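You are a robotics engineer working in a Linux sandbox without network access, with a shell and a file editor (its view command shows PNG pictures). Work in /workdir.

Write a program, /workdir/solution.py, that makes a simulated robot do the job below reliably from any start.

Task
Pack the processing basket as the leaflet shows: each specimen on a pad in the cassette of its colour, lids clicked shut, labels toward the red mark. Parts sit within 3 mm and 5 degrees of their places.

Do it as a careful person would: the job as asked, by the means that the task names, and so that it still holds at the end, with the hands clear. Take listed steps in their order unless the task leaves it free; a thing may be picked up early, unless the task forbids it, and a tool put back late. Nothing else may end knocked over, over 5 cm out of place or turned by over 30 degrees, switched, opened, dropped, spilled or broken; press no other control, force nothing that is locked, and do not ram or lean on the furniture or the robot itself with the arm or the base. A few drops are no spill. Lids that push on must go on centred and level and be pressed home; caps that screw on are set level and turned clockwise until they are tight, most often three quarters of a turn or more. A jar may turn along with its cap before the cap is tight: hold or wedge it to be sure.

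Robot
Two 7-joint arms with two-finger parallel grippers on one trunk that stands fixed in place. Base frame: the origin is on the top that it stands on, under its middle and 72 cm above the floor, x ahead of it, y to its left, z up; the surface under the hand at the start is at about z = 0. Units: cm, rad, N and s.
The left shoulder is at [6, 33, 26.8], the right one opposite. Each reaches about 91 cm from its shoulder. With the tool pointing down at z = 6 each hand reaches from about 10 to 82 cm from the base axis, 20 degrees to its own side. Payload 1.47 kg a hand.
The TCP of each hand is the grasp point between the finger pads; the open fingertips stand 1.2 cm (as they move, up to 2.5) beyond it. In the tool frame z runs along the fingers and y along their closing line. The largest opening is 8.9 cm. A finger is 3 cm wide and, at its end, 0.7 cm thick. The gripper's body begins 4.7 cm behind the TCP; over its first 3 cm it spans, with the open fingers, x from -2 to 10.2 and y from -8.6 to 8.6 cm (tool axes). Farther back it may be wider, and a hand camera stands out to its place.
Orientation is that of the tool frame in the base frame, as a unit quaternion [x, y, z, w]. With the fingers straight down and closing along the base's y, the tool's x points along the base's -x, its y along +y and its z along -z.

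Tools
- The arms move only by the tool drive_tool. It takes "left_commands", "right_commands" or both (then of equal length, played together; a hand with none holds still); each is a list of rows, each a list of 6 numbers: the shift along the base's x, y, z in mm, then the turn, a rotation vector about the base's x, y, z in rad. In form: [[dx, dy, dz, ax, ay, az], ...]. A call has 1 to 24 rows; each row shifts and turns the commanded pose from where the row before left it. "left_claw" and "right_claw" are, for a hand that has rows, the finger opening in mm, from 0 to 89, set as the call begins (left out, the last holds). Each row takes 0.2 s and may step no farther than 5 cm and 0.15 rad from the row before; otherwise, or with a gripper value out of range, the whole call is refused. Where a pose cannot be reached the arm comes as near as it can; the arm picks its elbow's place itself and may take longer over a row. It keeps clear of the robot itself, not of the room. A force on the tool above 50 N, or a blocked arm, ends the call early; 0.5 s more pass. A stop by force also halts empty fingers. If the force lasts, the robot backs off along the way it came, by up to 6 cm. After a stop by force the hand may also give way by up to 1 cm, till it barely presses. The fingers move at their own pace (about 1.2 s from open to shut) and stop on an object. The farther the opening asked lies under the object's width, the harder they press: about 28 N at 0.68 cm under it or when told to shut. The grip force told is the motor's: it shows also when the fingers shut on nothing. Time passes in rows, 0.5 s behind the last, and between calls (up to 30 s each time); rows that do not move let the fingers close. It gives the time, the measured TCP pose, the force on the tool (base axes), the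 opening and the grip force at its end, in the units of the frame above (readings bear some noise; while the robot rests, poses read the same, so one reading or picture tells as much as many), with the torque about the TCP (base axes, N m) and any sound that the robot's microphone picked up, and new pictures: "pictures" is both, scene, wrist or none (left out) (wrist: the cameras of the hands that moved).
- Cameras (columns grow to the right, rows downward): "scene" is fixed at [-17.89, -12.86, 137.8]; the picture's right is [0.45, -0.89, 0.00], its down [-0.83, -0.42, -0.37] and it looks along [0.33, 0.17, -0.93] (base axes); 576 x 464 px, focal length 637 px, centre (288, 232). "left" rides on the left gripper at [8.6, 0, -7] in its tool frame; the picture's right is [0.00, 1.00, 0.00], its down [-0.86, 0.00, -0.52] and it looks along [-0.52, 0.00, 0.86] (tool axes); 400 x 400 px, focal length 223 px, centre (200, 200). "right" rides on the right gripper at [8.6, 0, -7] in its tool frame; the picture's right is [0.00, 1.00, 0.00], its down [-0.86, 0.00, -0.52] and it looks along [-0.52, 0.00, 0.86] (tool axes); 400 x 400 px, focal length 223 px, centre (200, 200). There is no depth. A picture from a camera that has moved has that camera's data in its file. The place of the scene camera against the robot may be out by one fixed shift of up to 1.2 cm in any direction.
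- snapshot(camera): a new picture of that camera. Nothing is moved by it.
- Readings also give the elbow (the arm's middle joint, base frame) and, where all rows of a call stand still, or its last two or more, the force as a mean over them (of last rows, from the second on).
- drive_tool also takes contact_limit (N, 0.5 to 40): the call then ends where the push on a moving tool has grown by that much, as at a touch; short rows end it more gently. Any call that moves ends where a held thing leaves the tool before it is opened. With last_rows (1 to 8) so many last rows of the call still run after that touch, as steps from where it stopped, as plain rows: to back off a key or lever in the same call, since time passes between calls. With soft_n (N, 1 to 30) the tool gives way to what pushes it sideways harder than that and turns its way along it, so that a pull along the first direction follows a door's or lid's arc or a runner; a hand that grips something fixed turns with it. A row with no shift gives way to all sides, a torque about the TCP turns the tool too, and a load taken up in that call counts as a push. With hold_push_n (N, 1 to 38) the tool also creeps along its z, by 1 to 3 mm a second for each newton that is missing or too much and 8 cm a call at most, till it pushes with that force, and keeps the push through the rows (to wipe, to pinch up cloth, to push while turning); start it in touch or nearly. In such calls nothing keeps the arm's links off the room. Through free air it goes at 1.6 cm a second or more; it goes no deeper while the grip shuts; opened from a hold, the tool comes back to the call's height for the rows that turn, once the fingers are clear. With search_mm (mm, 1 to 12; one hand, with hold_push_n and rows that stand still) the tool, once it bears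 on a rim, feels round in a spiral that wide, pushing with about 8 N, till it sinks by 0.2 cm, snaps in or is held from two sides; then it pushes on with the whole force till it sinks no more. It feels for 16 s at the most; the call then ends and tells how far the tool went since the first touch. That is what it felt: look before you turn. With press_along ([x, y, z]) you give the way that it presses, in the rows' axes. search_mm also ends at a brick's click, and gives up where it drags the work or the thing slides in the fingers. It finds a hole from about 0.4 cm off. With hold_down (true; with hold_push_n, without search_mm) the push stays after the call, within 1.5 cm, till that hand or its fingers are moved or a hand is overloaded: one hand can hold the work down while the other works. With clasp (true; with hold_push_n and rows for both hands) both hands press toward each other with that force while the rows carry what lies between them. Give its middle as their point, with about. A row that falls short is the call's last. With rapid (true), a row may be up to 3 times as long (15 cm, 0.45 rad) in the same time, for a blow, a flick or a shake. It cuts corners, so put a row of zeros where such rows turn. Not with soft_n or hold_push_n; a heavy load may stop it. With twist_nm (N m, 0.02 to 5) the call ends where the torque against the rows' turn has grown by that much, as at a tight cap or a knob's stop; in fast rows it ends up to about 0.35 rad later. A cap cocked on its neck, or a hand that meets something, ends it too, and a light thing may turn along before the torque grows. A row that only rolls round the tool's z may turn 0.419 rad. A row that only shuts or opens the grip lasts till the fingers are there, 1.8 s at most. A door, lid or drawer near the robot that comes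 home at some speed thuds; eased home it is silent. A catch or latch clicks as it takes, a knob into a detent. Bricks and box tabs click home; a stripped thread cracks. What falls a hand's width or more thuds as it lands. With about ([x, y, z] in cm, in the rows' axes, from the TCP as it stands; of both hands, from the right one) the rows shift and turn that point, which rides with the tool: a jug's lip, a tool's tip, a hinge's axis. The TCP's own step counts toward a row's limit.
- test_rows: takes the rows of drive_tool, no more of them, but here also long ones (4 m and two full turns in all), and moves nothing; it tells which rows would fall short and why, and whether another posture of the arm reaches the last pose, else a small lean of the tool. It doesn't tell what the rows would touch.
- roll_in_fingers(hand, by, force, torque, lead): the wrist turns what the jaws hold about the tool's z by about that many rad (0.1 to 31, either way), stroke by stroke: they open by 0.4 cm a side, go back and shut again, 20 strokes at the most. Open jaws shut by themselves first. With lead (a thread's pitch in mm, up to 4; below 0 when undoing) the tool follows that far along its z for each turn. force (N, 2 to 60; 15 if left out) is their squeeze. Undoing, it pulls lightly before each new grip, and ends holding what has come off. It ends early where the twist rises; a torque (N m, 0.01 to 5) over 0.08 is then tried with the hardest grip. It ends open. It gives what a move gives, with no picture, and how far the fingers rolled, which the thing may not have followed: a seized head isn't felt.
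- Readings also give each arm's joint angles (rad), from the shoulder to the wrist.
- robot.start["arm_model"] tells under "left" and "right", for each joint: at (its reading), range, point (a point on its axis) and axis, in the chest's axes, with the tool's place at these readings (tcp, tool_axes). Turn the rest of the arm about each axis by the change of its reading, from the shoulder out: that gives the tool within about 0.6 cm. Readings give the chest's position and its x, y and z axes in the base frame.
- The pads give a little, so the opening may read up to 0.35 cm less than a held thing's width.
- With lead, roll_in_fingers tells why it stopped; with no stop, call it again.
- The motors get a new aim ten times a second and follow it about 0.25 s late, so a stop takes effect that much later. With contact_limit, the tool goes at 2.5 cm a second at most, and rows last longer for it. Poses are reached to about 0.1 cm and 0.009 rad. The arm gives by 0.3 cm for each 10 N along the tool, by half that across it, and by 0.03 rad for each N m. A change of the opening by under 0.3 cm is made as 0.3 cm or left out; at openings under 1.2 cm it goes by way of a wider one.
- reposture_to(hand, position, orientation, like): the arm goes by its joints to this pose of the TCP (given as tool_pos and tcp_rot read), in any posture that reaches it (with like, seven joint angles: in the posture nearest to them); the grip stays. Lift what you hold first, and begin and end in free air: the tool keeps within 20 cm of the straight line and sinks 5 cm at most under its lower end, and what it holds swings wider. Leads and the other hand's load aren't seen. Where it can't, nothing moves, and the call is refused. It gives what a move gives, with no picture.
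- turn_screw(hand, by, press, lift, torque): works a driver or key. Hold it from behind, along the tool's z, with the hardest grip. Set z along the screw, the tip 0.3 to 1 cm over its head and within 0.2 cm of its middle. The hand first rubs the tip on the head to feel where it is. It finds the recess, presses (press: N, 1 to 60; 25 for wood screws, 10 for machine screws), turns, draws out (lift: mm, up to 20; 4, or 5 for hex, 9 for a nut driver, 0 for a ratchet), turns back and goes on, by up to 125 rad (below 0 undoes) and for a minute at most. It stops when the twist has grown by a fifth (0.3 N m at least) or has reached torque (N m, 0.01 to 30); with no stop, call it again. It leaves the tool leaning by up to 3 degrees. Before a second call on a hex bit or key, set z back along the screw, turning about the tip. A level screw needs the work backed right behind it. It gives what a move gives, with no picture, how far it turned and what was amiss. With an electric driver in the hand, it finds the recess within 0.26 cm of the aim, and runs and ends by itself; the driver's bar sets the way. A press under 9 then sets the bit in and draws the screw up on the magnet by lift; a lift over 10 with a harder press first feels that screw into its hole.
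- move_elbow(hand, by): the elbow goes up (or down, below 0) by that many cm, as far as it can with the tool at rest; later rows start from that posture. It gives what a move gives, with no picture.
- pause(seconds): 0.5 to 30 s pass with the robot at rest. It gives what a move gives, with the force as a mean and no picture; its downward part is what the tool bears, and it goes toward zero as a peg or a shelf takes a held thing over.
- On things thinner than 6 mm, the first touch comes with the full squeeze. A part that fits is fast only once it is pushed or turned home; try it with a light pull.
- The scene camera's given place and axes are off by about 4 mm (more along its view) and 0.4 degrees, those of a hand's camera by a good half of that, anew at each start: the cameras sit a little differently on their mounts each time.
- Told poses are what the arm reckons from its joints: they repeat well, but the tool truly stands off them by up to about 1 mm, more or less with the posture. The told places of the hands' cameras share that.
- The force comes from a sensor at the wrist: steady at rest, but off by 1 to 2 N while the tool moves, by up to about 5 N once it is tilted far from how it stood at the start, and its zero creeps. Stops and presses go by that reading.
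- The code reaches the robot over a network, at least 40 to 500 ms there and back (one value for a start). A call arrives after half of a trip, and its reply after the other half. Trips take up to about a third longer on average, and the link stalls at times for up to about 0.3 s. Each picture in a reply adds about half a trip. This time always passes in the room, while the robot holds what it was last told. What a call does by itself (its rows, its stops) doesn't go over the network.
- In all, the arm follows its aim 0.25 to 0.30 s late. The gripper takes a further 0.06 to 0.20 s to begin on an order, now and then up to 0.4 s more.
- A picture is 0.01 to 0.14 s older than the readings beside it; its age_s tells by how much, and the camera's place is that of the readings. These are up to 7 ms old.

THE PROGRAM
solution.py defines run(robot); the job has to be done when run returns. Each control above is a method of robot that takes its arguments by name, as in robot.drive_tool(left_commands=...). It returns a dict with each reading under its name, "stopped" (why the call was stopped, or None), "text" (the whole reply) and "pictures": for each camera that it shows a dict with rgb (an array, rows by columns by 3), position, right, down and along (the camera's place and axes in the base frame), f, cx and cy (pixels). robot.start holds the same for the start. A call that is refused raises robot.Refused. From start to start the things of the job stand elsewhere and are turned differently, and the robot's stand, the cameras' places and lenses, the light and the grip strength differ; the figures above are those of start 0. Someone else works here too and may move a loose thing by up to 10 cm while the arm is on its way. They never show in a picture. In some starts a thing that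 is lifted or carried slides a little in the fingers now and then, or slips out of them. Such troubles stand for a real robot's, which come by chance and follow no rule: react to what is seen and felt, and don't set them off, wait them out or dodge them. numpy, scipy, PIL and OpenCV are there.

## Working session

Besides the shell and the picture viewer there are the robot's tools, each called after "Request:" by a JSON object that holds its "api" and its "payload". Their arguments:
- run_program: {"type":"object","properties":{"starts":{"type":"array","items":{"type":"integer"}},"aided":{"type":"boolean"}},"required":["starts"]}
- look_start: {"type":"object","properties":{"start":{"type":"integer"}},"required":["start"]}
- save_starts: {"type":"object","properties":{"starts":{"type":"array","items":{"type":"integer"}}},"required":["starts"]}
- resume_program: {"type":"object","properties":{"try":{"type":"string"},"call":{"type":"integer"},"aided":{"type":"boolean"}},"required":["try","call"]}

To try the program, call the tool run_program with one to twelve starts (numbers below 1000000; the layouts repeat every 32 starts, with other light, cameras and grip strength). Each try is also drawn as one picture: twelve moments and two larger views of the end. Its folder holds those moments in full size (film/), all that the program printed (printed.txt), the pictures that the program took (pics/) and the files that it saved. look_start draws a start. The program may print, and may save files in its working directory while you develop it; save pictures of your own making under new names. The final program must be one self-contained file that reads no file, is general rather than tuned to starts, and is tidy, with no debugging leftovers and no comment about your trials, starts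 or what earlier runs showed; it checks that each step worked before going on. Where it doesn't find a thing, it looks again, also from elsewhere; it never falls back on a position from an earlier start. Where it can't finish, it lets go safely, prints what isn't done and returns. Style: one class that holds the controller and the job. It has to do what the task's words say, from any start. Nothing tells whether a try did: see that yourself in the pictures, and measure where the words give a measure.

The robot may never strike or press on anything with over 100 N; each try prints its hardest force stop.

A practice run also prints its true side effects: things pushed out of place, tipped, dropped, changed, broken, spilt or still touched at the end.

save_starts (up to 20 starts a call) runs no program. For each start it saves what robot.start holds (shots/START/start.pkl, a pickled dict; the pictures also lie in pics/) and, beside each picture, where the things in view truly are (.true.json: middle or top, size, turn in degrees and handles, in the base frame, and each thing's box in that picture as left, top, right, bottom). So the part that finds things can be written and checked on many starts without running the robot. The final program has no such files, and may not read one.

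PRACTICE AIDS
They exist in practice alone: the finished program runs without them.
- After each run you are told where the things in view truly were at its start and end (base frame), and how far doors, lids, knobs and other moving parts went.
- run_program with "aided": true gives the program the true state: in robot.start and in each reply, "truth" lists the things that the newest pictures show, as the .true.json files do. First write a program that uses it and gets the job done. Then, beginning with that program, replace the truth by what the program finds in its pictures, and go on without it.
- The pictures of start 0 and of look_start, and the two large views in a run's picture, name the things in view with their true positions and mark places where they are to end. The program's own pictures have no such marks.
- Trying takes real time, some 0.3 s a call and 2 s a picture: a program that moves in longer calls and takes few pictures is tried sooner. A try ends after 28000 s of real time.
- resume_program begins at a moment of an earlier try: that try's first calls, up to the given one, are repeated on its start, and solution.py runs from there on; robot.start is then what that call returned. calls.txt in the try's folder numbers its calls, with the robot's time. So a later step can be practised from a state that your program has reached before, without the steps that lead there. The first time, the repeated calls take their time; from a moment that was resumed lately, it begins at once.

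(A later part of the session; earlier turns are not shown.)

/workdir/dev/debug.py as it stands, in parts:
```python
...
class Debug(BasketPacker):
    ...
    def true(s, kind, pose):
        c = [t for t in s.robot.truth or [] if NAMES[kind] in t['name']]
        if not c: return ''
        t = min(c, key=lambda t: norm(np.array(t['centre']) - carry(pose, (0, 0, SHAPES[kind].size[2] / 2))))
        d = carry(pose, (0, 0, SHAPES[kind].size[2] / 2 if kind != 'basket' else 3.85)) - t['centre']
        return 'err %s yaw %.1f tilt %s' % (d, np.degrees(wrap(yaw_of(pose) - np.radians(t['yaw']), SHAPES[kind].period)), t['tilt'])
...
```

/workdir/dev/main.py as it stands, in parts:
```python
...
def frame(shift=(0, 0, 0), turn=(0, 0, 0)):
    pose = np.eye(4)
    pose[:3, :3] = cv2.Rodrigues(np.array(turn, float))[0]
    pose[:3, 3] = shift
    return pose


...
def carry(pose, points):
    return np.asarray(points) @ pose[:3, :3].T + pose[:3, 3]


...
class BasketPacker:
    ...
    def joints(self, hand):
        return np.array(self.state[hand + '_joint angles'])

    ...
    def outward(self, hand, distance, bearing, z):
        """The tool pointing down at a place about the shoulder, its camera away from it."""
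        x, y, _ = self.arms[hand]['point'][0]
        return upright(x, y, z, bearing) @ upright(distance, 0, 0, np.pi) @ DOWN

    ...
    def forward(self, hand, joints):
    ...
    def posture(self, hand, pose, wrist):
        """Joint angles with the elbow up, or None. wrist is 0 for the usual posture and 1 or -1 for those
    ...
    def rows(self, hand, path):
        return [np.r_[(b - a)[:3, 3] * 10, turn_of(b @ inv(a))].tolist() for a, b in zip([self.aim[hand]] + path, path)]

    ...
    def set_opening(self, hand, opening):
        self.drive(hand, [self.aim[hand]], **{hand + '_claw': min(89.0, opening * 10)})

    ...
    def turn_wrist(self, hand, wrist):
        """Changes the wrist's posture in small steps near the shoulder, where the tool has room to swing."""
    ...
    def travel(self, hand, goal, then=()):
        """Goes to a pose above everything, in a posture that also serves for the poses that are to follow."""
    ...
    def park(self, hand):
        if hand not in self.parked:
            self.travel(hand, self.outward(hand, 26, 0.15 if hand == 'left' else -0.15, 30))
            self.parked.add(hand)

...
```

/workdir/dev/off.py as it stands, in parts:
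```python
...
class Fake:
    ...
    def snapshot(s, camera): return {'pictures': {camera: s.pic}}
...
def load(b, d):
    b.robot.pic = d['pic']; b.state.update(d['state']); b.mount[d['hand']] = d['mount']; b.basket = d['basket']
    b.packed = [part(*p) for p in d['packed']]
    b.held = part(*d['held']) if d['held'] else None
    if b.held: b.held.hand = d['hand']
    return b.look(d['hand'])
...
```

```bash
cd /workdir; sed -n 660,970p dev/main.py; cat dev/debug.py dev/off.py dev/show.py
```

```text
        def errors(x):
            true = carry(upright(x[6], x[7], 0, x[8]), corners)
            seen = [carry(view.told @ frame(x[:3], x[3:6]) @ inv(view.eye) @ pose, corners)
                    for view, pose in zip(views, poses)]
            return np.r_[np.ravel(seen - true) / 0.06, x[:3] / 0.25, x[3:6] / 0.0045]

        solution = least_squares(errors, np.r_[np.zeros(6), self.basket[:2, 3], yaw_of(self.basket)])
        if np.sqrt(np.mean(solution.fun ** 2)) > 1.5:
            return False
        x = solution.x
        self.mount[hand], self.basket = frame(x[:3], x[3:6]), upright(x[6], x[7], 0, x[8])
        for view in views:
            view.eye = view.told @ self.mount[hand]
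        return True

    def read_mark(self, views):
        """Turns the basket's frame so that the red mark lies at -y."""
        strip = [(x, -y, 0.7) for x in np.linspace(-1.8, 1.8, 9) for y in (4.3, 4.5, 4.7)]
        turned = self.basket @ upright(0, 0, 0, np.pi)
        here, there = (max(self.sample(view, view.maps['red'], carry(pose, strip)).mean() for view in views)
                       for pose in (self.basket, turned))
        if there > here:
            self.basket = turned
        return max(here, there) > 2 * min(here, there) + 0.1

    # ------------------------------------------------------------------ picking

    @staticmethod
    def grasps(kind):
        """The two tool poses that hold a part, in its frame."""
        grip = GRIPS[kind]
        return [upright(0, 0, grip.tips + finger_tip(grip.width), grip.across + flip) @ DOWN for flip in (0, np.pi)]

    @staticmethod
    def alike(item, pose):
        """The poses in which a part looks and fits as in this one."""
        return [pose @ upright(0, 0, 0, turn) for turn in np.arange(0, 6, item.shape.period)]

    def hover(self, item, target):
        """Brings over the part the hand that can most easily take it and bring it to the target."""
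        ways = []
        for hand in HANDS:
            for grasp in self.grasps(item.kind):
                place = min(self.strain(hand, pose @ grasp) for pose in self.alike(item, self.basket @ target))
                ways.append((self.strain(hand, item.pose @ grasp) + place + 0.3 * (hand in self.parked), hand, grasp))
        for strain, hand, grasp in sorted(ways, key=lambda way: way[0]):
            low = item.pose @ grasp
            if np.isfinite(strain):
                self.make_way(hand)
                if self.travel(hand, at_height(low, max(TRAVEL_Z, low[2, 3] + 7)), [low]):
                    return hand, grasp
        raise Setback(f'no hand reaches the {item.kind}')

    @staticmethod
    def resting(item, pose):
        """Snaps a measured pose to the surface that the part lies on."""
        rest = min(GRIPS[item.kind].rests, key=lambda z: abs(z - pose[2, 3]))
        if tilt_of(pose) > 0.07:
            return pose
        return upright(*pose[:2, 3], rest if abs(rest - pose[2, 3]) < 0.25 else pose[2, 3], yaw_of(pose))

    def pick(self, item, target):
        """Looks until the part is found lying still, then takes it. False if it is not there."""
        grip, alone = GRIPS[item.kind], [part(item.kind, item.colour)]
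        for _ in range(5):
            hand, grasp = self.hover(item, target)
            if abs(self.state[hand + '_width'] - grip.width - grip.room) > 0.15:
                self.set_opening(hand, grip.width + grip.room)
            high = self.look(hand)
            pose = self.inspect(high, item)
            if pose is None:
                return False
            before, item.pose = item.pose, self.resting(item, pose)
            if apart(before, pose) > 2 or abs(wrap(yaw_of(before) - yaw_of(pose))) > 0.3:
                continue
            clear = item.shape.size[2] - grip.tips + 0.9
            self.move(hand, raised(item.pose @ grasp, clear))
            fit = self.fit([high, self.look(hand)], alone, pose, LOOSE)
            if fit.share < 0.7:
                continue
            item.pose = self.resting(item, fit.pose)
            self.move(hand, raised(item.pose @ grasp, clear))
            if self.feel(hand, item.pose @ grasp, 0.25) and self.tool(hand)[2, 3] > (item.pose @ grasp)[2, 3] + 0.3:
                continue
            self.set_opening(hand, grip.width - grip.squeeze)
            if abs(self.state[hand + '_width'] - grip.width) > 0.25:
                self.set_opening(hand, grip.width + grip.room)
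                continue
            if item.kind == 'pad':
                self.tray_yaw = wrap(yaw_of(item.pose) + np.pi / 2, np.pi) - np.pi / 2
            item.hand, item.pose = hand, inv(self.tool(hand)) @ item.pose
            item.pose[1, 3] = 0
            self.held = item
            self.move(hand, raised(self.aim[hand], 2), step=0.7)
            return True
        return False

    def check_hold(self, hand):
        item = self.held
        if item and item.hand == hand:
            grip = GRIPS[item.kind]
            if self.state[hand + '_width'] < grip.width - grip.squeeze + 0.12:
                self.lose(item)

    def lose(self, item):
        pose = self.tool(item.hand) @ item.pose
        self.held = None
        self.sightings.insert(0, part(item.kind, item.colour, upright(*pose[:2, 3], 0.4, yaw_of(pose))))
        raise Setback(f'the {item.kind} left the fingers')

    def measure_hold(self, view, against=None):
        """Updates how the part sits in the fingers; returns it as it stands in the room."""
        item = self.held
        alone, expected = [part(item.kind, item.colour)], view.tool @ item.pose
        axis = int(GRIPS[item.kind].across == 0)
        slack = np.array([0.5, 0.5, 0.1 if item.kind == 'pad' else 0.3, 0.005, 0.005, 0.005])
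        slack[axis], slack[3 + axis] = 0.04, 0.06
        best = self.fit([view], alone, expected, slack, against=against)
        if best.share < 0.85 or len(item.shape.marks):
            guesses = [raised(expected, -drop) @ frame(turn=pitch * np.eye(3)[axis])
                       for drop in (0, 0.35, 0.7) for pitch in (0, 0.06, -0.06, 0.13, -0.13)]
            pose = max((self.search(view, alone, guess, 1.5, 0)[0] for guess in guesses), key=lambda match: match[0])[1]
            best = max(best, self.fit([view], alone, pose, slack, against=against), key=lambda fit: fit.count)
        if best.share < 0.5:
            raise Setback(f'the {item.kind} is not seen in the fingers')
        item.pose = inv(view.tool) @ best.pose
        return part(item.kind, item.colour, best.pose)

    # ------------------------------------------------------------------ placing

    def release_pose(self, item, target):
        """The tool pose at which the held part is let go: seated, or with the fingertips on its cassette's rim."""
        pose = target @ inv(item.pose)
        if item.kind in ('pad', 'specimen'):
            rim = self.basket[2, 3] + self.cassette_at(inv(self.basket) @ target).pose[2, 3] + 1.7
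            pose = at_height(pose, rim + finger_tip(self.state[item.hand + '_width']))
        return raised(pose, 0.1) if item.kind == 'lid' else pose

    def cassette_at(self, target):
        """The uppermost cassette on the target's side of the basket."""
        return [p for p in self.packed if p.kind == 'cassette' and p.pose[0, 3] * target[0, 3] > 0][-1]

    def backdrop(self, item, target):
        """The colour against which a part shows in its place."""
        return self.cassette_at(target).colour if item.kind == 'pad' else 'teal' if item.kind == 'specimen' else None

    def viewpoints(self, item, low):
        """Poses near the place of release from which the camera sees past the held part."""
        top = at_height(low, max(TRAVEL_Z, low[2, 3] + 5.5))
        if item.kind in ('tier', 'cover'):
            return sorted((top @ upright(-3, side * 12, 0) for side in (1, -1)), key=lambda pose: self.strain(item.hand, pose))
        return [top @ upright(-back, 0, 0) for back in (5, 2.5)]

    def approach(self, item, target):
        """Carries the part to a viewpoint at the basket and looks until the basket is found standing still."""
        hand = item.hand
        for _ in range(5):
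            before = self.basket
            goals = sorted(self.alike(item, target), key=lambda goal: self.strain(hand, before @ goal @ inv(item.pose)))
            for goal in goals:
                low = self.release_pose(item, before @ goal)
                if any(self.travel(hand, pose, [at_height(low, pose[2, 3]), low]) for pose in self.viewpoints(item, low)):
                    break
            else:
                raise Setback(f'the place of the {item.kind} is out of reach')
            view = self.look(hand)
            held = self.measure_hold(view)
            if not self.track_basket(view, [held]):
                self.seek_basket(hand)
            elif apart(before, self.basket) < 0.5 and abs(wrap(yaw_of(before) - yaw_of(self.basket))) < 0.06:
                return goal
        raise Setback('the basket was not found standing still')

    def seek_basket(self, hand):
        """Looks for the basket from higher up and from the sides."""
        for x, y in ((-4, 0), (-4, 12), (-4, -12), (8, 0), (-14, 0)):
            pose = at_height(frame((self.basket - self.aim[hand])[:3, 3]) @ self.aim[hand], 20) @ upright(x, y, 0)
            if self.travel(hand, pose):
                view = self.look(hand)
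                if self.track_basket(view, self.placed([self.held], view.tool) if self.held else []):
                    return
        raise Setback('the basket is lost from sight')

    def settle(self, hand, goal):
        """Moves to a pose and takes out what the arm then misses of it."""
        self.move(hand, goal)
        for _ in range(2):
            miss = (goal - self.tool(hand))[:3, 3] * (1, 1, 0)
            if norm(miss) > 0.05:
                self.move(hand, frame(miss) @ self.aim[hand])

    def lower(self, item, goal):
        """Sets the held part down, feeling round if it catches on an edge; False if it does not get there."""
        hand = item.hand
        entry, play = {'cassette': (2.9, 0.8), 'tier': (4.6, 0.8), 'cover': (2.0, 0.6)}.get(item.kind, (1.3, 0.3))
        low = self.release_pose(item, self.basket @ goal)
        self.move(hand, at_height(low, self.aim[hand][2, 3]))
        self.move(hand, raised(low, entry))
        view = self.look(hand)
        held = self.measure_hold(view, self.backdrop(item, goal))
        fit = self.fit([view], self.packed, self.basket, LEVEL, [held])
        self.note(fit)
        if fit.probes > 30 and fit.share < 0.4:
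            return False
        low = self.release_pose(item, self.basket @ goal)
        self.settle(hand, raised(low, entry - 0.3))
        for x, y in ((0, 0), (0, 1), (0, -1), (1, 0), (-1, 0), (1, 1), (-1, -1), (1, -1), (-1, 1)):
            if x or y:
                self.settle(hand, at_height(low @ upright(0.1 * x, 0.1 * y, 0), self.aim[hand][2, 3] + 0.3))
            self.feel(hand, at_height(self.aim[hand], low[2, 3] - 0.5))
            gap = self.tool(hand)[2, 3] - low[2, 3]
            if gap < play:
                return gap > -0.4
        return False

    def check_seat(self, hand, item, goal):
        """Looks at the part that was let go; returns its pose in the basket if it sits in its place."""
        back = 0 if item.kind in ('tier', 'cover') else 4.5
        self.move(hand, at_height(self.aim[hand], max(TRAVEL_Z, self.aim[hand][2, 3] + 3.5)))
        if self.reachable(hand, [self.aim[hand] @ upright(-back, 0, 0)]):
            self.move(hand, self.aim[hand] @ upright(-back, 0, 0))
        view = self.look(hand)
        if back:
            self.track_basket(view, [part(item.kind, item.colour, self.basket @ goal)], wide=False)
        marked, slack = len(item.shape.marks) > 0, (0.3, 0.3, 0.3, 0.05, 0.05, 0.05)
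        fit = self.lock(view, [part(item.kind, None if marked else item.colour)], self.basket @ goal, slack,
                        self.placed(self.packed, self.basket), self.backdrop(item, goal))
        error = inv(self.basket @ goal) @ fit.pose
        self.note(item, fit, error)
        level = abs(error[2, 3]) / 0.35 + tilt_of(error) / 0.09 < (1.3 if marked else 2.4)
        if fit.share > 0.6 and level and norm(error[:2, 3]) < 0.27 and abs(yaw_of(error)) < 0.07:
            return goal @ upright(*error[:2, 3], 0, yaw_of(error))
        self.sightings.insert(0, part(item.kind, item.colour, fit.pose))
        raise Setback(f'the {item.kind} does not sit in its place')

    def note(self, *_):
        pass

    def press_lid(self, hand, lid):
        """Presses on the lid's middle with shut fingers, harder each time, until it clicks."""
        tool = self.aim[hand]
        top = self.basket @ lid.pose @ upright(0, 0, 0.7 + finger_tip(0))
        top = upright(*top[:3, 3], yaw_of(tool)) @ DOWN
        self.set_opening(hand, 0)
        self.move(hand, at_height(top, tool[2, 3]))
        self.move(hand, raised(top, 0.7))
        if not self.feel(hand, raised(top, -0.5)):
            raise Setback('the lid was not felt')
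        for force in (14, 26, 38):
            self.drive(hand, [self.aim[hand]] * 6, hold_push_n=force)
            if self.state['heard']:
                break
        clicked = self.state['heard']
        self.move(hand, raised(top, 2))
        if not clicked:
            raise Setback('the lid did not click')

    def install(self, kind, colour, target):
        """Fetches a part and puts it at the target, a pose in the basket's frame."""
        problem = None
        for _ in range(6):
            try:
                if not self.held and not any(self.pick(item, target) for item in self.survey(kind, colour)):
                    raise Setback(f'no {kind} was found')
                item = self.held
                goal = self.approach(item, target)
                if not self.lower(item, goal):
                    raise Setback(f'the {kind} did not go into its place')
                self.held = None
                self.set_opening(item.hand, GRIPS[kind].width + 0.7)
                self.move(item.hand, raised(self.aim[item.hand], 2), step=0.7)
                self.packed.append(part(kind, colour, self.check_seat(item.hand, item, goal)))
                return item.hand
            except Setback as setback:
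                problem = setback
                self.note(setback)
        raise problem

    # ------------------------------------------------------------------ the job

    def pack_tier(self, floor, colours):
        for colour, side in zip(colours, (-1, 1)):
            self.install('cassette', colour, upright(side * SEAT_X, 0, floor))
        cassettes = self.packed[-2:]
        for cassette in cassettes:
            self.install('pad', 'teal', cassette.pose @ upright(0, CAVITY_Y, 0.27))
        for cassette in cassettes:
            self.install('specimen', cassette.colour, cassette.pose @ upright(0, CAVITY_Y, 0.67))
        for cassette in cassettes:
            hand = self.install('lid', None, cassette.pose @ upright(0, CAVITY_Y, 1.4))
            self.press_lid(hand, self.packed[-1])

    def run(self):
        try:
            self.find_basket()
            self.pack_tier(*TIERS[0])
            self.install('tier', None, upright(0, 0, TIER_Z))
            self.pack_tier(*TIERS[1])
            self.install('cover', None, upright(0, 0, COVER_Z))
            print('The basket is packed.')
        except Setback as setback:
            print('Not finished:', setback)
        for hand in HANDS:
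            self.park(hand)


def run(robot):
    BasketPacker(robot).run()


# ======== development harness ========
import pickle, time, traceback
np.set_printoptions(precision=2, suppress=True, linewidth=200)
def fmt(T): return '[%.2f %.2f %.2f y%.1f t%.1f]' % (*T[:3, 3], np.degrees(yaw_of(T)), np.degrees(tilt_of(T)))
NAMES = {'basket': 'processing', 'tier': 'upper tier', 'cover': 'basket cover', 'cassette': 'large cassette', 'lid': 'cassette lid', 'pad': 'biopsy', 'specimen': 'inked'}
class Spy:
    def __init__(s, robot): s.r = robot; s.Refused = robot.Refused; s.start = robot.start; s.n = 0; s.truth = None; s.pic = None
    def __getattr__(s, name):
        f = getattr(s.r, name)
        def call(**kw):
            s.n += 1
            try: r = f(**kw)
            except s.Refused as e:
                print('  #%d REFUSED' % s.n, name, str(e)[:200]); raise
            if name == 'snapshot': s.truth = r.get('truth'); s.pic = r['pictures'][kw['camera']]
            elif name == 'test_rows':
                if 'every row' not in r['text']: print('  #%d test' % s.n, r['text'][:150].replace('\n', ' '))
            else:
                h = kw.get('hand') or ('left' if 'left_commands' in kw else 'right')
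                if r['stopped'] or r.get('heard') or 'short' in r['text'] or h + '_claw' in kw and kw[h + '_claw'] < r[h + '_width'] * 10 - 1 or 'hold_push_n' in kw:
                    print('  #%d' % s.n, name[:5], h, 't', r['t'], r[h + '_tool_pos'], 'F', r[h + '_force'], 'w', r[h + '_width'], r[h + '_finger_force'], 'q', np.round(r[h + '_joint angles'], 1), r.get('heard') or '', (r['stopped'] or '').replace('the force on the tool changed by as much as was asked', 'TOUCH').split('; the commanded')[0][:140], r['text'][:200] if 'short' in r['text'] else '')
            return r
        return call
class Debug(BasketPacker):
    def __init__(s, robot):
        super().__init__(Spy(robot)); s.views = []; s.t0 = time.time()
    def true(s, kind, pose):
        c = [t for t in s.robot.truth or [] if NAMES[kind] in t['name']]
        if not c: return ''
        t = min(c, key=lambda t: norm(np.array(t['centre']) - carry(pose, (0, 0, SHAPES[kind].size[2] / 2))))
        d = carry(pose, (0, 0, SHAPES[kind].size[2] / 2 if kind != 'basket' else 3.85)) - t['centre']
        return 'err %s yaw %.1f tilt %s' % (d, np.degrees(wrap(yaw_of(pose) - np.radians(t['yaw']), SHAPES[kind].period)), t['tilt'])
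    def look(s, hand):
        v = super().look(hand); v.n = len(s.views)
        s.views.append(dict(hand=hand, pic=s.robot.pic, truth=s.robot.truth, state={k: x for k, x in s.state.items() if k.startswith(hand)}, mount=s.mount[hand], call=s.robot.n, basket=s.basket,
                            packed=[(p.kind, p.colour, p.pose) for p in s.packed], held=s.held and (s.held.kind, s.held.colour, s.held.pose)))
        return v
    def detect(s, view, kind, colour, centre, radius):
        r = super().detect(view, kind, colour, centre, radius); print('  v%d detect' % view.n, kind, colour, radius, [fmt(p.pose) for p in r]); return r
    def inspect(s, view, item):
        r = super().inspect(view, item); print('  v%d inspect' % view.n, r is not None and fmt(r), r is not None and s.true(item.kind, r), s.lastfit); return r
    def fit(s, views, *a, **k):
        r = super().fit(views, *a, **k); s.lastfit = '(%d/%d)' % (r.count, r.probes)
        if len(views) > 1: print('  v%d both' % views[1].n, fmt(r.pose), s.true(a[0][0].kind, r.pose), s.lastfit)
        return r
    def lock(s, *a, **k):
        r = super().lock(*a, **k); s.lastfit = '(%d/%d)' % (r.count, r.probes); return r
    def track_basket(s, view, *a, **k):
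        r = super().track_basket(view, *a, **k); print('  v%d basket' % view.n, r, fmt(s.basket), s.true('basket', s.basket), s.lastfit); return r
    def solve_mount(s, hand, *a):
        r = super().solve_mount(hand, *a); print('  mount', hand, r, s.mount[hand][:3, 3], turn_of(s.mount[hand]) * 1000, fmt(s.basket), s.true('basket', s.basket)); return r
    def measure_hold(s, view, *a):
        r = super().measure_hold(view, *a); print('  v%d hold' % view.n, fmt(s.held.pose), s.true(r.kind, r.pose), s.lastfit); return r
    def lower(s, item, goal):
        r = super().lower(item, goal); print('  lower', r, (s.tool(item.hand) - s.release_pose(item, s.basket @ goal))[:3, 3]); return r
    def note(s, *a):
        if len(a) == 1 and isinstance(a[0], Exception): print('SETBACK #%d' % s.robot.n, a[0])
        elif len(a) == 1: print('  v%d entry basket' % (len(s.views) - 1), fmt(inv(s.basket) @ a[0].pose), s.true('basket', a[0].pose), s.lastfit)
        else: print('  v%d seat' % (len(s.views) - 1), fmt(a[2]), s.true(a[0].kind, a[1].pose), s.lastfit)
    def install(s, kind, colour, target):
        print('== %s %s #%d t=%s real=%d' % (kind, colour, s.robot.n, s.state['t'], time.time() - s.t0)); return super().install(kind, colour, target)
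def run(robot):
    d = Debug(robot)
    try: d.run()
    except Exception: print(traceback.format_exc())
    print('calls', d.robot.n, 'views', len(d.views), 'real', int(time.time() - d.t0))
    pickle.dump(d.views, open('views.pkl', 'wb'))
# offline replay of recorded views
import sys, pickle, time, glob
sys.path.insert(0, '/workdir/dev')
from main import *
import main
np.set_printoptions(precision=2, suppress=True, linewidth=200)
def fmt(T): return '[%.2f %.2f %.2f y%.1f t%.1f]' % (*T[:3, 3], np.degrees(yaw_of(T)), np.degrees(tilt_of(T)))
class Fake:
    Refused = Exception
    def __init__(s, start): s.start = start
    def snapshot(s, camera): return {'pictures': {camera: s.pic}}
def packer(start=7):
    return BasketPacker(Fake(pickle.load(open('/workdir/shots/%d/start.pkl' % (start % 32), 'rb'))))
def views(run): return pickle.load(open(glob.glob('/workdir/runs/%03d_*/views.pkl' % run)[0], 'rb'))
def load(b, d):
    b.robot.pic = d['pic']; b.state.update(d['state']); b.mount[d['hand']] = d['mount']; b.basket = d['basket']
    b.packed = [part(*p) for p in d['packed']]
    b.held = part(*d['held']) if d['held'] else None
    if b.held: b.held.hand = d['hand']
    return b.look(d['hand'])
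def draw(b, view, parts, scale=2.5):
    im = cv2.resize(np.clip(view.rgb[..., ::-1] * 1.2, 0, 255).astype('u1'), None, fx=scale, fy=scale, interpolation=cv2.INTER_CUBIC)
    for p in parts:
        for pts, col in ((p.shape.marks[:, :3], (0, 0, 255)), (p.shape.hull, (255, 0, 255))):
            if len(pts):
                w = carry(p.pose, pts)
                for q, ok in zip(b.project(view, w), b.visible(view, w, parts)):
                    cv2.circle(im, tuple(np.round((q + 0.5) * scale - 0.5).astype(int).tolist()), 2, col if ok else (255, 128, 0), -1)
    return im
import sys, pickle, glob, cv2, numpy as np
run, out, cols, sc = sys.argv[1], sys.argv[2], int(sys.argv[3]), float(sys.argv[4])
V = pickle.load(open(glob.glob('/workdir/runs/%s*/views.pkl' % run)[0], 'rb'))
ims = []
for i in sys.argv[5:]:
    im = cv2.resize(V[int(i)]['pic']['rgb'][..., ::-1], None, fx=sc, fy=sc, interpolation=cv2.INTER_CUBIC)
    cv2.putText(im, 'v' + i, (5, im.shape[0] - 8), 0, 0.7, (0, 255, 255), 2); ims.append(im)
H, W = ims[0].shape[:2]
o = np.zeros((H * ((len(ims) + cols - 1) // cols), W * cols, 3), np.uint8)
for k, i in enumerate(ims): o[H * (k // cols):H * (k // cols) + H, W * (k % cols):W * (k % cols) + W] = i
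cv2.imwrite(out, o)
```

```bash
cd /workdir; ls runs/012_start10 runs/012_start10/film | head -40; grep -n "cassette blue" -A60 runs/012_start10/printed.txt | cut -c1-260 | head -90
```

```text
runs/012_start10:
calls.txt
film
film.png
pics
printed.txt
solution.py
views.pkl

runs/012_start10/film:
00_0s.png
01_25s.png
02_62s.png
03_85s.png
04_112s.png
05_146s.png
06_204s.png
07_256s.png
08_318s.png
09_395s.png
10_540s.png
11_602s.png
135:== cassette blue #299 t=390.1 real=818
136:  v64 detect cassette blue 30 ['[23.61 37.71 0.40 y-90.2 t0.0]']
137-  v65 inspect [23.11 37.67 0.58 y-91.1 t0.3] err [ 0.01 -0.03  0.13] yaw -0.1 tilt 0 (21/50)
138-  v66 both [23.07 37.67 0.46 y-91.1 t0.2] err [-0.03 -0.03  0.01] yaw -0.1 tilt 0 (100/100)
139-  #314 drive left t 417.9 [23.04, 37.65, 3.37] F [0.6, -0.1, -0.2] w 5.2 20.6 q [ 0.4 -0.  -0.7  2.8  3.1 -0.4  2.9]   
140-  #319 REFUSED reposture_to it found no way there; nothing moved
141-  v67 hold [0.10 -0.00 2.83 y-90.1 t0.3] err [ 0.04 -0.02  0.1 ] yaw 0.2 tilt 0 (50/50)
142-  v67 basket True [29.26 0.48 0.08 y132.5 t0.1] err [-0.03 -0.02  0.03] yaw -0.5 tilt 0 (209/209)
143-  v68 hold [0.10 0.01 2.85 y-90.1 t0.3] err [ 0.   -0.02  0.07] yaw 0.3 tilt 0 (50/50)
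144-  v68 entry basket [-0.00 -0.01 -0.02 y0.1 t0.0] err [-0.02 -0.02  0.01] yaw -0.4 tilt 0 (94/94)
145-  #327 drive left t 443.5 [32.16, -2.52, 7.9] F [0.5, 0.3, -0.1] w 5.2 19.8 q [ 0.6  0.6  0.5  1.7  2.8 -0.9  2. ]  stopped in row 15 (left hand): TOUCH 
146-  lower True [ 0.04 -0.03  0.68]
147-  v69 basket True [29.25 0.48 0.06 y132.5 t0.1] err [-0.04 -0.02  0.01] yaw -0.5 tilt 0 (129/129)
148-  v69 seat [-0.03 -0.00 0.69 y-0.2 t1.1] err [-0.06  0.02  0.09] yaw 0.3 tilt 0 (60/60)
149-SETBACK #333 the cassette does not sit in its place
150-  v70 inspect [32.02 -2.59 5.06 y132.2 t0.3] err [-0.08  0.02  0.11] yaw 0.2 tilt 0 (30/50)
151-  v71 both [32.02 -2.59 5.10 y132.2 t0.4] err [-0.08  0.01  0.15] yaw 0.2 tilt 0 (100/100)
152-  #347 drive right t 474.4 [32.04, -2.57, 8.0] F [0.2, 0.1, 0.1] w 5.2 20.3 q [ 0.8  0.   0.   2.5 -0.   0.6 -3. ]   
153-  v72 hold [0.02 0.00 2.94 y-90.1 t0.3] err [-0.04 -0.04  0.11] yaw 0.3 tilt 0 (50/50)
154-  v72 basket True [29.20 0.41 0.06 y132.4 t0.1] err [-0.1  -0.09  0.01] yaw -0.6 tilt 0 (210/210)
155-  v73 hold [0.04 0.02 2.95 y-90.1 t0.3] err [-0.02 -0.05  0.09] yaw 0.3 tilt 0 (50/50)
156-  v73 entry basket [-0.02 -0.00 -0.01 y0.0 t0.0] err [-0.08 -0.1   0.  ] yaw -0.6 tilt 0 (107/107)
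157-  #357 drive right t 485.7 [32.02, -2.55, 7.98] F [0.4, -0.1, 0.0] w 5.2 20.5 q [ 0.8  0.   0.1  2.5 -0.   0.6 -3. ]  stopped in row 15 (right hand): TOUCH 
158-  lower True [0.01 0.03 0.67]
159-  v74 basket True [29.23 0.47 0.04 y132.3 t0.0] err [-0.07 -0.03 -0.01] yaw -0.7 tilt 0 (132/132)
160-  v74 seat [0.00 -0.04 0.65 y0.1 t0.6] err [-0.08  0.06  0.04] yaw -0.5 tilt 0 (60/60)
161-SETBACK #363 the cassette does not sit in its place
162-  v75 inspect [32.08 -2.53 5.02 y132.6 t0.8] err [-0.03  0.06  0.07] yaw -0.4 tilt 0 (31/50)
163-  v76 both [32.07 -2.51 4.98 y132.6 t0.6] err [-0.03  0.08  0.03] yaw -0.4 tilt 0 (100/100)
164-  #371 drive right t 499.1 [32.12, -2.51, 7.92] F [0.1, 0.0, -0.1] w 5.2 20.0 q [ 0.8  0.   0.1  2.5 -0.   0.6 -3. ]   
165-  v77 hold [0.08 0.01 2.90 y-90.1 t0.2] err [-0.04  0.03  0.06] yaw -0.4 tilt 0 (50/50)
166-  v77 basket True [29.21 0.45 0.03 y132.4 t0.0] err [-0.09 -0.05 -0.02] yaw -0.6 tilt 0 (211/211)
167-  v78 hold [0.10 0.02 2.91 y-90.1 t0.3] err [-0.06 -0.01  0.06] yaw -0.4 tilt 0 (50/50)
168-  v78 entry basket [-0.01 0.00 0.01 y-0.1 t0.1] err [-0.08 -0.06 -0.01] yaw -0.7 tilt 0 (106/106)
169-  #381 drive right t 510.1 [32.11, -2.52, 7.94] F [0.6, 0.1, -0.2] w 5.2 20.4 q [ 0.8  0.   0.1  2.5  0.   0.6 -3. ]  stopped in row 15 (right hand): TOUCH 
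170-  lower True [0.03 0.01 0.69]
171-  v79 basket True [29.23 0.48 0.07 y132.2 t0.0] err [-0.07 -0.02  0.02] yaw -0.8 tilt 0 (132/132)
172-  v79 seat [-0.00 -0.03 0.66 y0.3 t0.2] err [-0.1   0.06  0.08] yaw -0.5 tilt 0 (60/60)
173-SETBACK #387 the cassette does not sit in its place
174-  v80 inspect [32.03 -2.53 5.06 y132.5 t0.5] err [-0.07  0.07  0.11] yaw -0.5 tilt 0 (24/50)
175-  v81 both [32.06 -2.51 4.94 y132.5 t0.0] err [-0.04  0.09 -0.01] yaw -0.5 tilt 0 (100/100)
176-  #395 drive right t 523.3 [32.12, -2.46, 7.9] F [0.1, 0.1, 0.3] w 5.2 20.2 q [ 0.7  0.   0.1  2.5 -0.   0.6 -3. ]   
177-  v82 hold [0.15 -0.00 2.88 y-89.9 t0.2] err [-0.02  0.02  0.07] yaw 0.1 tilt 0 (50/50)
178-  v82 basket True [29.20 0.40 0.04 y132.3 t0.0] err [-0.1  -0.1  -0.01] yaw -0.7 tilt 0 (211/211)
179-  v83 hold [0.13 0.04 2.89 y-89.8 t0.1] err [-0.01  0.02  0.06] yaw 0.0 tilt 0 (50/50)
180-  v83 entry basket [0.01 -0.02 0.00 y0.0 t0.1] err [-0.09 -0.07 -0.01] yaw -0.7 tilt 0 (107/107)
181-  #407 drive right t 536.5 [32.15, -2.51, 7.91] F [0.3, 0.3, -0.4] w 5.2 20.2 q [ 0.7  0.   0.1  2.5 -0.   0.6 -3. ]  stopped in row 15 (right hand): TOUCH 
182-  lower True [0.06 0.07 0.69]
183-  v84 basket True [29.22 0.42 0.04 y132.8 t0.0] err [-0.08 -0.08 -0.01] yaw -0.2 tilt 0 (132/132)
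184-  v84 seat [-0.01 -0.02 0.70 y-0.4 t0.2] err [-0.07  0.02  0.08] yaw -0.6 tilt 0 (60/60)
185-SETBACK #413 the cassette does not sit in its place
186-  v85 inspect [32.00 -2.61 5.06 y132.4 t1.0] err [-0.09 -0.    0.11] yaw -0.6 tilt 0 (31/50)
187-  v86 both [31.98 -2.61 5.12 y132.5 t0.7] err [-0.11 -0.01  0.17] yaw -0.5 tilt 0 (100/100)
188-  #421 drive right t 549.3 [32.03, -2.57, 8.04] F [0.2, 0.3, 0.0] w 5.2 25.4 q [ 0.8  0.   0.   2.5  0.   0.6 -3. ]   
189-  v87 hold [0.01 0.02 2.97 y-89.9 t0.3] err [-0.04 -0.    0.11] yaw -0.1 tilt 0 (50/50)
190-  v87 basket True [29.23 0.38 0.15 y132.6 t0.5] err [-0.09 -0.09  0.1 ] yaw -0.4 tilt 0 (211/211)
191-  v88 hold [0.01 0.00 2.94 y-89.9 t0.3] err [-0.07 -0.02  0.12] yaw -0.2 tilt 1 (50/50)
192-  v88 entry basket [-0.03 0.01 0.01 y-0.0 t0.2] err [-0.08 -0.11  0.11] yaw -0.4 tilt 0 (106/106)
193-  #431 drive right t 560.4 [32.0, -2.56, 8.04] F [0.8, -0.1, 0.2] w 5.2 25.2 q [ 0.8  0.   0.   2.5 -0.   0.6 -3. ]  stopped in row 15 (right hand): TOUCH 
194-  lower True [0.01 0.02 0.62]
195-  v89 basket True [29.19 0.40 0.04 y132.6 t0.0] err [-0.11 -0.1  -0.01] yaw -0.4 tilt 0 (132/132)
196-  v89 seat [-0.03 -0.04 0.69 y1.1 t0.1] err [-0.08 -0.01  0.08] yaw -0.3 tilt 1 (60/60)
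```

```bash
cd /workdir; sed -n 315,345p runs/012_start10/calls.txt | cut -c1-330; cat shots/10/pics/000_scene.true.json | python3 -c "
import json,sys
d=json.load(sys.stdin)
for t in (d if isinstance(d,list) else d['things']): print(t)
" | cut -c1-300
```

```text
315 420.7 s drive_tool
316 428.2 s reposture_to
317 430.3 s reposture_to
318 435.9 s reposture_to
319 435.9 s test_rows
320 436.0 s snapshot
321 437.7 s drive_tool
322 438.7 s drive_tool
323 438.7 s snapshot
324 439.9 s drive_tool
325 443.5 s drive_tool
326 444.5 s drive_tool
327 445.9 s drive_tool
328 446.9 s drive_tool
329 447.0 s test_rows
330 448.1 s drive_tool
331 448.2 s snapshot
332 454.9 s reposture_to
333 456.9 s reposture_to
334 458.8 s reposture_to
335 460.7 s reposture_to
336 462.1 s reposture_to
337 466.2 s reposture_to
338 466.3 s test_rows
339 468.1 s drive_tool
340 468.1 s snapshot
341 469.4 s drive_tool
342 469.4 s snapshot
343 470.5 s drive_tool
344 472.7 s drive_tool
345 474.4 s drive_tool
{'name': 'processing basket', 'centre': [29.3, 0.5, 3.9], 'size': [19.8, 9.7, 7.7], 'yaw': 133.0, 'tilt': 0, 'foot_top_z': [0.0, 7.7], 'box': [233, 186, 319, 273]}
{'name': 'upper tier', 'centre': [43.6, 23.3, 1.7], 'size': [18.8, 8.3, 2.6], 'yaw': -91.0, 'tilt': 0, 'foot_top_z': [0.4, 3.0], 'box': [136, 158, 217, 199]}
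{'name': 'large cassette', 'centre': [33.4, 38.0, 1.3], 'size': [5.2, 7.5, 1.7], 'yaw': -91.0, 'tilt': 0, 'foot_top_z': [0.4, 2.1], 'box': [102, 207, 128, 241]}
{'name': 'biopsy pad', 'centre': [21.2, -18.1, 1.3], 'size': [4.4, 5.4, 0.4], 'yaw': -90.0, 'tilt': 0, 'foot_top_z': [1.1, 1.5], 'box': [348, 244, 370, 268]}
{'name': 'inked specimen', 'centre': [29.0, -34.1, 1.3], 'size': [3.9, 3.9, 0.7], 'yaw': -90.0, 'tilt': 0, 'foot_top_z': [0.9, 1.6], 'box': [415, 211, 432, 227]}
{'name': 'large cassette', 'centre': [22.9, 18.7, 1.3], 'size': [5.2, 7.5, 1.7], 'yaw': -91.0, 'tilt': 0, 'foot_top_z': [0.4, 2.1], 'box': [187, 244, 211, 279]}
{'name': 'biopsy pad', 'centre': [21.2, -26.1, 1.3], 'size': [4.4, 5.4, 0.4], 'yaw': -90.0, 'tilt': 0, 'foot_top_z': [1.1, 1.5], 'box': [383, 241, 405, 266]}
{'name': 'inked specimen', 'centre': [29.0, -18.1, 1.3], 'size': [3.9, 3.9, 0.7], 'yaw': -90.0, 'tilt': 0, 'foot_top_z': [0.9, 1.6], 'box': [347, 215, 364, 232]}
{'name': 'large cassette', 'centre': [23.1, 37.7, 1.3], 'size': [5.2, 7.5, 1.7], 'yaw': -91.0, 'tilt': 0, 'foot_top_z': [0.4, 2.1], 'box': [102, 249, 129, 284]}
{'name': 'biopsy pad', 'centre': [21.2, -34.1, 1.3], 'size': [4.4, 5.4, 0.4], 'yaw': -90.0, 'tilt': 0, 'foot_top_z': [1.1, 1.5], 'box': [417, 239, 440, 263]}
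{'name': 'inked specimen', 'centre': [28.9, -42.1, 1.3], 'size': [3.9, 3.9, 0.7], 'yaw': -90.0, 'tilt': 0, 'foot_top_z': [0.9, 1.6], 'box': [448, 209, 466, 224]}
{'name': 'large cassette', 'centre': [23.0, 28.2, 1.3], 'size': [5.2, 7.5, 1.7], 'yaw': -91.0, 'tilt': 0, 'foot_top_z': [0.4, 2.1], 'box': [145, 246, 170, 281]}
{'name': 'biopsy pad', 'centre': [21.1, -42.1, 1.3], 'size': [4.4, 5.4, 0.4], 'yaw': -90.0, 'tilt': 0, 'foot_top_z': [1.1, 1.5], 'box': [451, 236, 475, 261]}
{'name': 'inked specimen', 'centre': [29.0, -26.1, 1.3], 'size': [3.9, 3.9, 0.7], 'yaw': -90.0, 'tilt': 0, 'foot_top_z': [0.9, 1.6], 'box': [381, 213, 398, 229]}
{'name': 'basket cover', 'centre': [33.3, 23.5, 1.8], 'size': [18.8, 8.3, 2.8], 'yaw': -91.0, 'tilt': 0, 'foot_top_z': [0.4, 3.2], 'box': [137, 201, 218, 240]}
{'name': 'cassette lid', 'centre': [37.3, -18.1, 1.4], 'size': [5.2, 6.2, 0.6], 'yaw': -90.0, 'tilt': 0, 'foot_top_z': [1.1, 1.7], 'box': [339, 177, 364, 203]}
```

```bash
cd /workdir; cat > solution.py <<'EOF'
import numpy as np
def run(robot):
    print(robot.start['left_tool_pos'], robot.start['left_force'])
    for f in (3, 6, 10, 15, 22, 30):
        r = robot.drive_tool(left_commands=[[0]*6]*5, hold_push_n=f)
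        print(f, r['left_tool_pos'], r['left_force'], r['left_moment'], r['left_width'], r.get('heard'), r['stopped'])
    r = robot.snapshot(camera='left')
    r = robot.drive_tool(left_commands=[[0,0,1,0,0,0]], left_claw=59)
    r = robot.drive_tool(left_commands=[[0,0,7,0,0,0]]*8, pictures='wrist')
    print([t for t in r['truth'] if 'cassette' in t['name'] or 'tier' in t['name']])
EOF
```

```text
(no output)
```

Request:
{"api": "resume_program", "payload": {"try": "012_start10", "call": 325, "aided": true}}

```text
start 10: the program ran to its end; ended at 450 s after 9 calls; force stops 0; side effects: none; picture: runs/013_start10/film.png
truly, at the start (base frame, cm): processing basket middle [29.3, 0.5, 3.9], turned 133.0 degrees; upper tier middle [43.6, 23.3, 1.7], turned -91.0 degrees; large cassette middle [33.4, 38.0, 1.3], turned -91.0 degrees; biopsy pad middle [21.2, -18.1, 1.3], turned -90.0 degrees; inked specimen middle [29.0, -34.1, 1.3], turned -90.0 degrees; large cassette middle [22.9, 18.7, 1.3], turned -91.0 degrees; biopsy pad middle [21.2, -26.1, 1.3], turned -90.0 degrees; inked specimen middle [29.0, -18.1, 1.3], turned -90.0 degrees; large cassette middle [23.1, 37.7, 1.3], turned -91.0 degrees; biopsy pad middle [21.2, -34.1, 1.3], turned -90.0 degrees; inked specimen middle [28.9, -42.1, 1.3], turned -90.0 degrees; large cassette middle [23.0, 28.2, 1.3], turned -91.0 degrees; biopsy pad middle [21.1, -42.1, 1.3], turned -90.0 degrees; inked specimen middle [29.0, -26.1, 1.3], turned -90.0 degrees; basket cover middle [33.3, 23.5, 1.8], turned -91.0 degrees; cassette lid middle [37.3, -18.1, 1.4], turned -90.0 degrees
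truly, at the end (base frame, cm): processing basket middle [29.3, 0.5, 3.9], turned 133.0 degrees; upper tier middle [29.2, 0.5, 5.2], turned 133.0 degrees; biopsy pad middle [21.2, -18.1, 1.3], turned -90.0 degrees; biopsy pad middle [21.2, -26.1, 1.3], turned -90.0 degrees; large cassette middle [32.0, -2.5, 5.2], turned 132.0 degrees; biopsy pad middle [18.3, -37.0, 1.2], turned -89.0 degrees; inked specimen middle [28.9, -42.1, 1.3], turned -90.0 degrees; large cassette middle [23.0, 28.2, 1.3], turned -91.0 degrees; biopsy pad middle [21.1, -42.1, 1.3], turned -90.0 degrees; inked specimen middle [29.0, -26.1, 1.3], turned -90.0 degrees; basket cover middle [33.3, 23.5, 1.8], turned -91.0 degrees; cassette lid middle [37.3, -18.1, 1.4], turned -90.0 degrees; cassette lid middle [37.3, -34.1, 1.4], turned -90.0 degrees; specimen tray middle [29.5, -30.1, 0.6], turned -90.0 degrees; cassette tray middle [33.3, 28.0, 0.5], turned -91.0 degrees; basket leaflet middle [64.7, -0.6, 13.3], turned -92.0 degrees
[32.14, -2.54, 7.91] [-0.2, -0.5, -0.2]
3 [32.15, -2.55, 7.9] [-0.6, 0.6, 3.9] [0.05, 0.01, 0.01] 5.2 None None
6 [32.16, -2.52, 7.67] [-0.4, -0.6, 3.6] [0.04, 0.04, 0.01] 5.2 None None
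10 [32.17, -2.56, 7.3] [-0.5, 1.2, 8.1] [0.16, 0.13, 0.19] 5.2 None None
15 [32.17, -2.56, 7.28] [-1.7, 1.0, 12.3] [0.05, 0.04, -0.01] 5.2 None None
22 [32.17, -2.57, 7.26] [-3.4, 3.7, 22.3] [0.18, 0.15, 0.02] 5.2 None None
30 [32.16, -2.57, 6.59] [-2.8, 3.5, 22.9] [0.21, 0.34, 0.03] 5.2 None None
[{'name': 'upper tier', 'centre': [29.2, 0.5, 5.2], 'size': [18.8, 8.3, 2.6], 'yaw': 133.0, 'tilt': 0, 'foot_top_z': [4.0, 6.5]}, {'name': 'large cassette', 'centre': [32.2, -2.6, 2.7], 'size': [5.2, 7.5, 1.7], 'yaw': 133.0, 'tilt': 0, 'foot_top_z': [1.8, 3.5]}, {'name': 'large cassette', 'centre': [26.5, 3.5, 2.7], 'size': [5.2, 7.5, 1.7], 'yaw': 133.0, 'tilt': 0, 'foot_top_z': [1.8, 3.5]}, {'name': 'large cassette', 'centre': [32.0, -2.5, 5.2], 'size': [5.2, 7.5, 1.7], 'yaw': 132.0, 'tilt': 0, 'foot_top_z': [4.4, 6.1]}, {'name': 'large cassette', 'centre': [23.0, 28.2, 1.3], 'size': [5.2, 7.5, 1.7], 'yaw': -91.0, 'tilt': 0, 'foot_top_z': [0.4, 2.1]}, {'name': 'cassette lid', 'centre': [37.3, -18.1, 1.4], 'size': [5.2, 6.2, 0.6], 'yaw': -90.0, 'tilt': 0, 'foot_top_z': [1.1, 1.7]}]
```

```bash
cd /workdir; cat > dev/near.py <<'EOF'
import json, numpy as np, pickle, glob
for s in range(32):
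    T = {}
    for f in glob.glob('shots/%d/pics/*.true.json' % s):
        d = json.load(open(f)); d = d if isinstance(d, list) else d['things']
        for t in d: T[(t['name'], round(t['centre'][0]), round(t['centre'][1]))] = t
    st = pickle.load(open('shots/%d/start.pkl' % s, 'rb'))
    sh = {h: np.array(st['arm_model'][h]['point'][0][:2]) for h in ('left', 'right')}
    out = []
    for t in T.values():
        c = np.array(t['centre'][:2]); r = {h: np.linalg.norm(c - p) for h, p in sh.items()}
        m = min(r.values())
        if m < 16 or m > 55 or np.linalg.norm(c) < 22: out.append('%s(%.0f,%.0f|%.0f r%.1f)' % (t['name'].split()[-1][:4], *c, t['yaw'], m))
    print(s, len(T), sh['left'].round(1), ' '.join(sorted(out)))
EOF
python3 dev/near.py; python3 - <<'EOF'
import pickle
st = pickle.load(open('/workdir/shots/22/start.pkl','rb'))
import numpy as np
a = st['arm_model']['right']
for k,v in a.items(): print(k, np.round(v,2).tolist())
EOF
```

```text
0 16 [ 6. 33.] pad(20,-28|-91 r15.2) pad(21,-4|-91 r32.6)
1 16 [ 6. 33.] 
2 16 [ 6. 33.] cass(19,36|-86 r13.5) cass(20,26|-86 r15.4)
3 16 [ 6. 33.] cass(17,43|-82 r14.7) cass(18,33|-82 r12.5)
4 16 [ 6. 33.] bask(19,-3|71 r32.7) pad(21,-28|-92 r15.8) pad(21,-36|-92 r15.2)
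5 16 [ 6. 33.] cass(20,29|-88 r14.5) cass(20,39|-88 r14.8)
6 16 [ 6. 33.] pad(20,-27|-96 r15.5) pad(20,-35|-96 r13.9)
7 16 [ 6. 33.] pad(21,-35|-90 r15.1)
8 16 [ 6. 33.] 
9 16 [ 6. 33.] bask(19,-5|75 r30.8) pad(16,-40|-102 r12.3) pad(17,-33|-102 r11.3) pad(19,-25|-102 r15.3)
10 16 [ 6. 33.] pad(21,-34|-90 r15.2)
11 16 [ 6. 33.] 
12 16 [ 6. 33.] 
13 16 [ 6. 33.] cass(18,40|-79 r14.2) cass(20,30|-79 r14.4)
14 16 [ 6. 33.] pad(20,-36|-100 r14.2)
15 16 [ 6. 33.] pad(21,-33|-95 r14.9)
16 16 [ 6. 33.] cass(20,40|-84 r15.4) cass(21,30|-84 r15.2)
17 16 [ 6. 33.] cass(21,32|-91 r15.0) pad(19,-31|-91 r13.4) pad(19,-39|-91 r14.3)
18 16 [ 6. 33.] cass(21,33|-87 r14.9)
19 16 [ 6. 33.] 
20 16 [ 6. 33.] 
21 16 [ 6. 33.] pad(20,-37|-97 r14.6)
22 16 [ 6. 33.] bask(19,-9|-129 r27.3) pad(16,-43|-101 r14.1) pad(18,-35|-101 r11.8) pad(19,-27|-101 r14.5)
23 16 [ 6. 33.] pad(20,-28|-94 r15.4) pad(20,-36|-94 r14.0)
24 16 [ 6. 33.] pad(19,-34|-97 r13.2) pad(20,-26|-97 r15.7)
25 16 [ 6. 33.] cass(68,23|-167 r62.7) cass(77,25|-167 r71.5) cass(86,27|-167 r80.5) cass(89,17|-167 r84.6) cove(75,14|-167 r71.7) pad(10,10|-169 r23.6) pad(18,11|-169 r24.6) spec(11,2|-169 r31.3) spec(19,4|-169 r32.2) tier(77,4|-167 r77.2)
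26 16 [ 6. 33.] 
27 16 [ 6. 33.] 
28 16 [ 6. 33.] pad(21,-33|-91 r15.4)
29 16 [ 6. 33.] 
30 16 [ 6. 33.] 
31 16 [ 6. 33.] pad(20,-37|-97 r14.5) pad(21,-29|-97 r15.5)
at [-1.52, -0.25, -0.03, 2.2, -0.01, 1.19, 1.6]
range [[-3.05, 3.05], [-2.02, 2.06], [-3.05, 3.05], [-0.05, 3.16], [-3.05, 3.05], [-1.66, 3.11], [-3.05, 3.05]]
point [[6.0, -33.0, 0.0], [6.0, -33.0, 0.0], [5.63, -25.69, 28.38], [5.75, -30.77, 29.69], [6.63, -65.44, 24.15], [6.63, -65.44, 24.15], [6.83, -73.04, 14.46]]
axis [[0.0, 0.0, 1.0], [1.0, 0.05, 0.0], [-0.01, 0.25, 0.97], [1.0, 0.02, 0.01], [0.03, -0.93, -0.37], [1.0, 0.03, -0.0], [-0.0, -0.0, -1.0]]Traceback (most recent call last):
  File "<stdin>", line 5, in <module>
    return _wrapfunc(a, 'round', decimals=decimals, out=out)
    return _wrapit(obj, method, *args, **kwds)
    result = getattr(arr, method)(*args, **kwds)
numpy._core._exceptions._UFuncOutputCastingError: Cannot cast ufunc 'multiply' output from dtype('float64') to dtype('bool') with casting rule 'same_kind'
```

View /workdir/runs/012_start22/film.png

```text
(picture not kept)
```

```bash
cd /workdir; grep -n "REFUSED" -B3 -A3 runs/012_start0/printed.txt | cut -c1-200 | head -50; cat > dev/e7.py <<'EOF'

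np.set_printoptions(precision=2, suppress=True, linewidth=200)
def lean(pose, a): return pose @ frame((0,0,-1.5)) @ frame(turn=(0,a,0)) @ frame((0,0,1.5))
class E(BasketPacker):
    def swing(s, hand, joints, goal=None):
        r = super().swing(hand, joints, goal)
        if not r: print('   refused', joints, 'from', s.joints(hand), s.forward(hand, joints)[0][:3,3])
        return r
def run(robot):
    b = E(robot); h = 'right'
    b.park('left'); b.set_opening(h, 5.4)
    for w in (1, -1):
        for bear in (-0.4, 0.0, 0.4):
            b.travel(h, b.outward(h, 25, bear, 14))
            ok = b.turn_wrist(h, w); print('flip', w, bear, ok, b.joints(h))
            if bear == 0 and ok:
                for r in (13, 12, 11, 10, 9, 8):
                    out = []
                    for a in (0, 4, 8, 12, 16, 20):
                        low = lean(b.outward(h, r, 0, 3.5), -np.radians(a))
                        if a == 8 and r == 13: print('back of tool', carry(low, (0,0,-10)))
                        top = low @ frame((0, 0, -9.5))
                        t = robot.test_rows(right_commands=b.rows(h, [top, low]))['text']
                        out.append('%d:%s%s' % (a, 'ok' if 'fall short' not in t else 'NO', '' if b.posture(h, low, w) is not None else '(noik)'))
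                        if a == 0 and r in (12, 10): print(t[:400])
                    print(' r', r, out)
            ok = b.turn_wrist(h, 0); print('back', ok, b.joints(h))
EOF
cat dev/main.py dev/e7.py > solution.py
```

```text
32-SETBACK #62 the right hand was stopped on its way
33-  v18 detect cassette green 30 ['[22.76 33.06 0.40 y84.0 t0.0]']
34-  v19 inspect [22.34 33.12 0.52 y-91.1 t0.6] err [0.04 0.02 0.07] yaw -0.1 tilt 0 (50/50)
35:  #71 REFUSED reposture_to it found no way there; nothing moved
36-  v20 inspect [22.33 33.13 0.52 y-91.2 t0.3] err [0.04 0.04 0.07] yaw -0.2 tilt 0 (34/50)
37-  v21 both [22.31 33.12 0.46 y-91.2 t0.1] err [0.01 0.02 0.01] yaw -0.2 tilt 0 (100/100)
38-  #79 drive right t 120.9 [22.33, 33.1, 3.32] F [-0.3, -0.2, 0.5] w 5.21 27.2 q [ 1.3  1.   0.   1.1 -0.   1.   1.4]   
--
46-  v24 seat [-0.02 -0.06 0.09 y-0.0 t1.7] err [ 0.03 -0.01  0.1 ] yaw -0.6 tilt 0 (60/60)
47-== pad teal #95 t=140.9 real=271
48-  v25 detect pad teal 30 ['[20.27 -27.75 1.10 y84.0 t0.0]', '[20.31 -19.71 1.10 y84.0 t0.0]', '[20.77 -3.87 1.10 y84.0 t0.0]', '[20.75 -11.71 1.10 y84.0 t0.0]']
49:  #99 REFUSED reposture_to it found no way there; nothing moved
50-  v26 inspect [20.25 -27.85 1.07 y89.0 t1.0] err [-0.05  0.05 -0.03] yaw 0.0 tilt 0 (44/44)
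51-  v27 both [20.25 -27.84 1.02 y89.1 t0.2] err [-0.05  0.06 -0.08] yaw 0.1 tilt 0 (87/88)
52-  #108 drive left t 157.7 [20.22, -27.83, 3.59] F [0.3, 0.0, 0.7] w 4.41 15.7 q [ 1.3  0.8  0.   1.5 -0.   0.9  1.3]   
--
159-  v74 inspect [22.47 42.61 0.50 y-90.8 t0.6] err [-0.04  0.01  0.05] yaw 0.2 tilt 0 (34/50)
160-  v75 both [22.46 42.61 0.48 y-90.8 t0.5] err [-0.03  0.01  0.03] yaw 0.2 tilt 0 (100/100)
161-  #359 drive left t 497.7 [22.42, 42.6, 3.32] F [-0.9, -0.4, 2.9] w 5.21 27.3 q [-2.2 -0.1  1.6  2.7 -3.  -0.4  2.4]   
162:  #364 REFUSED reposture_to it found no way there; nothing moved
163-  v76 hold [0.02 -0.01 2.87 y-89.9 t0.1] err [-0.01 -0.04  0.1 ] yaw -0.4 tilt 0 (50/50)
164-  v76 basket True [27.56 13.25 0.10 y-102.6 t0.2] err [0.05 0.04 0.05] yaw -0.6 tilt 0 (169/174)
165-  v77 hold [0.01 0.01 2.81 y-90.0 t0.1] err [-0.08 -0.02  0.07] yaw 0.5 tilt 0 (50/50)
```

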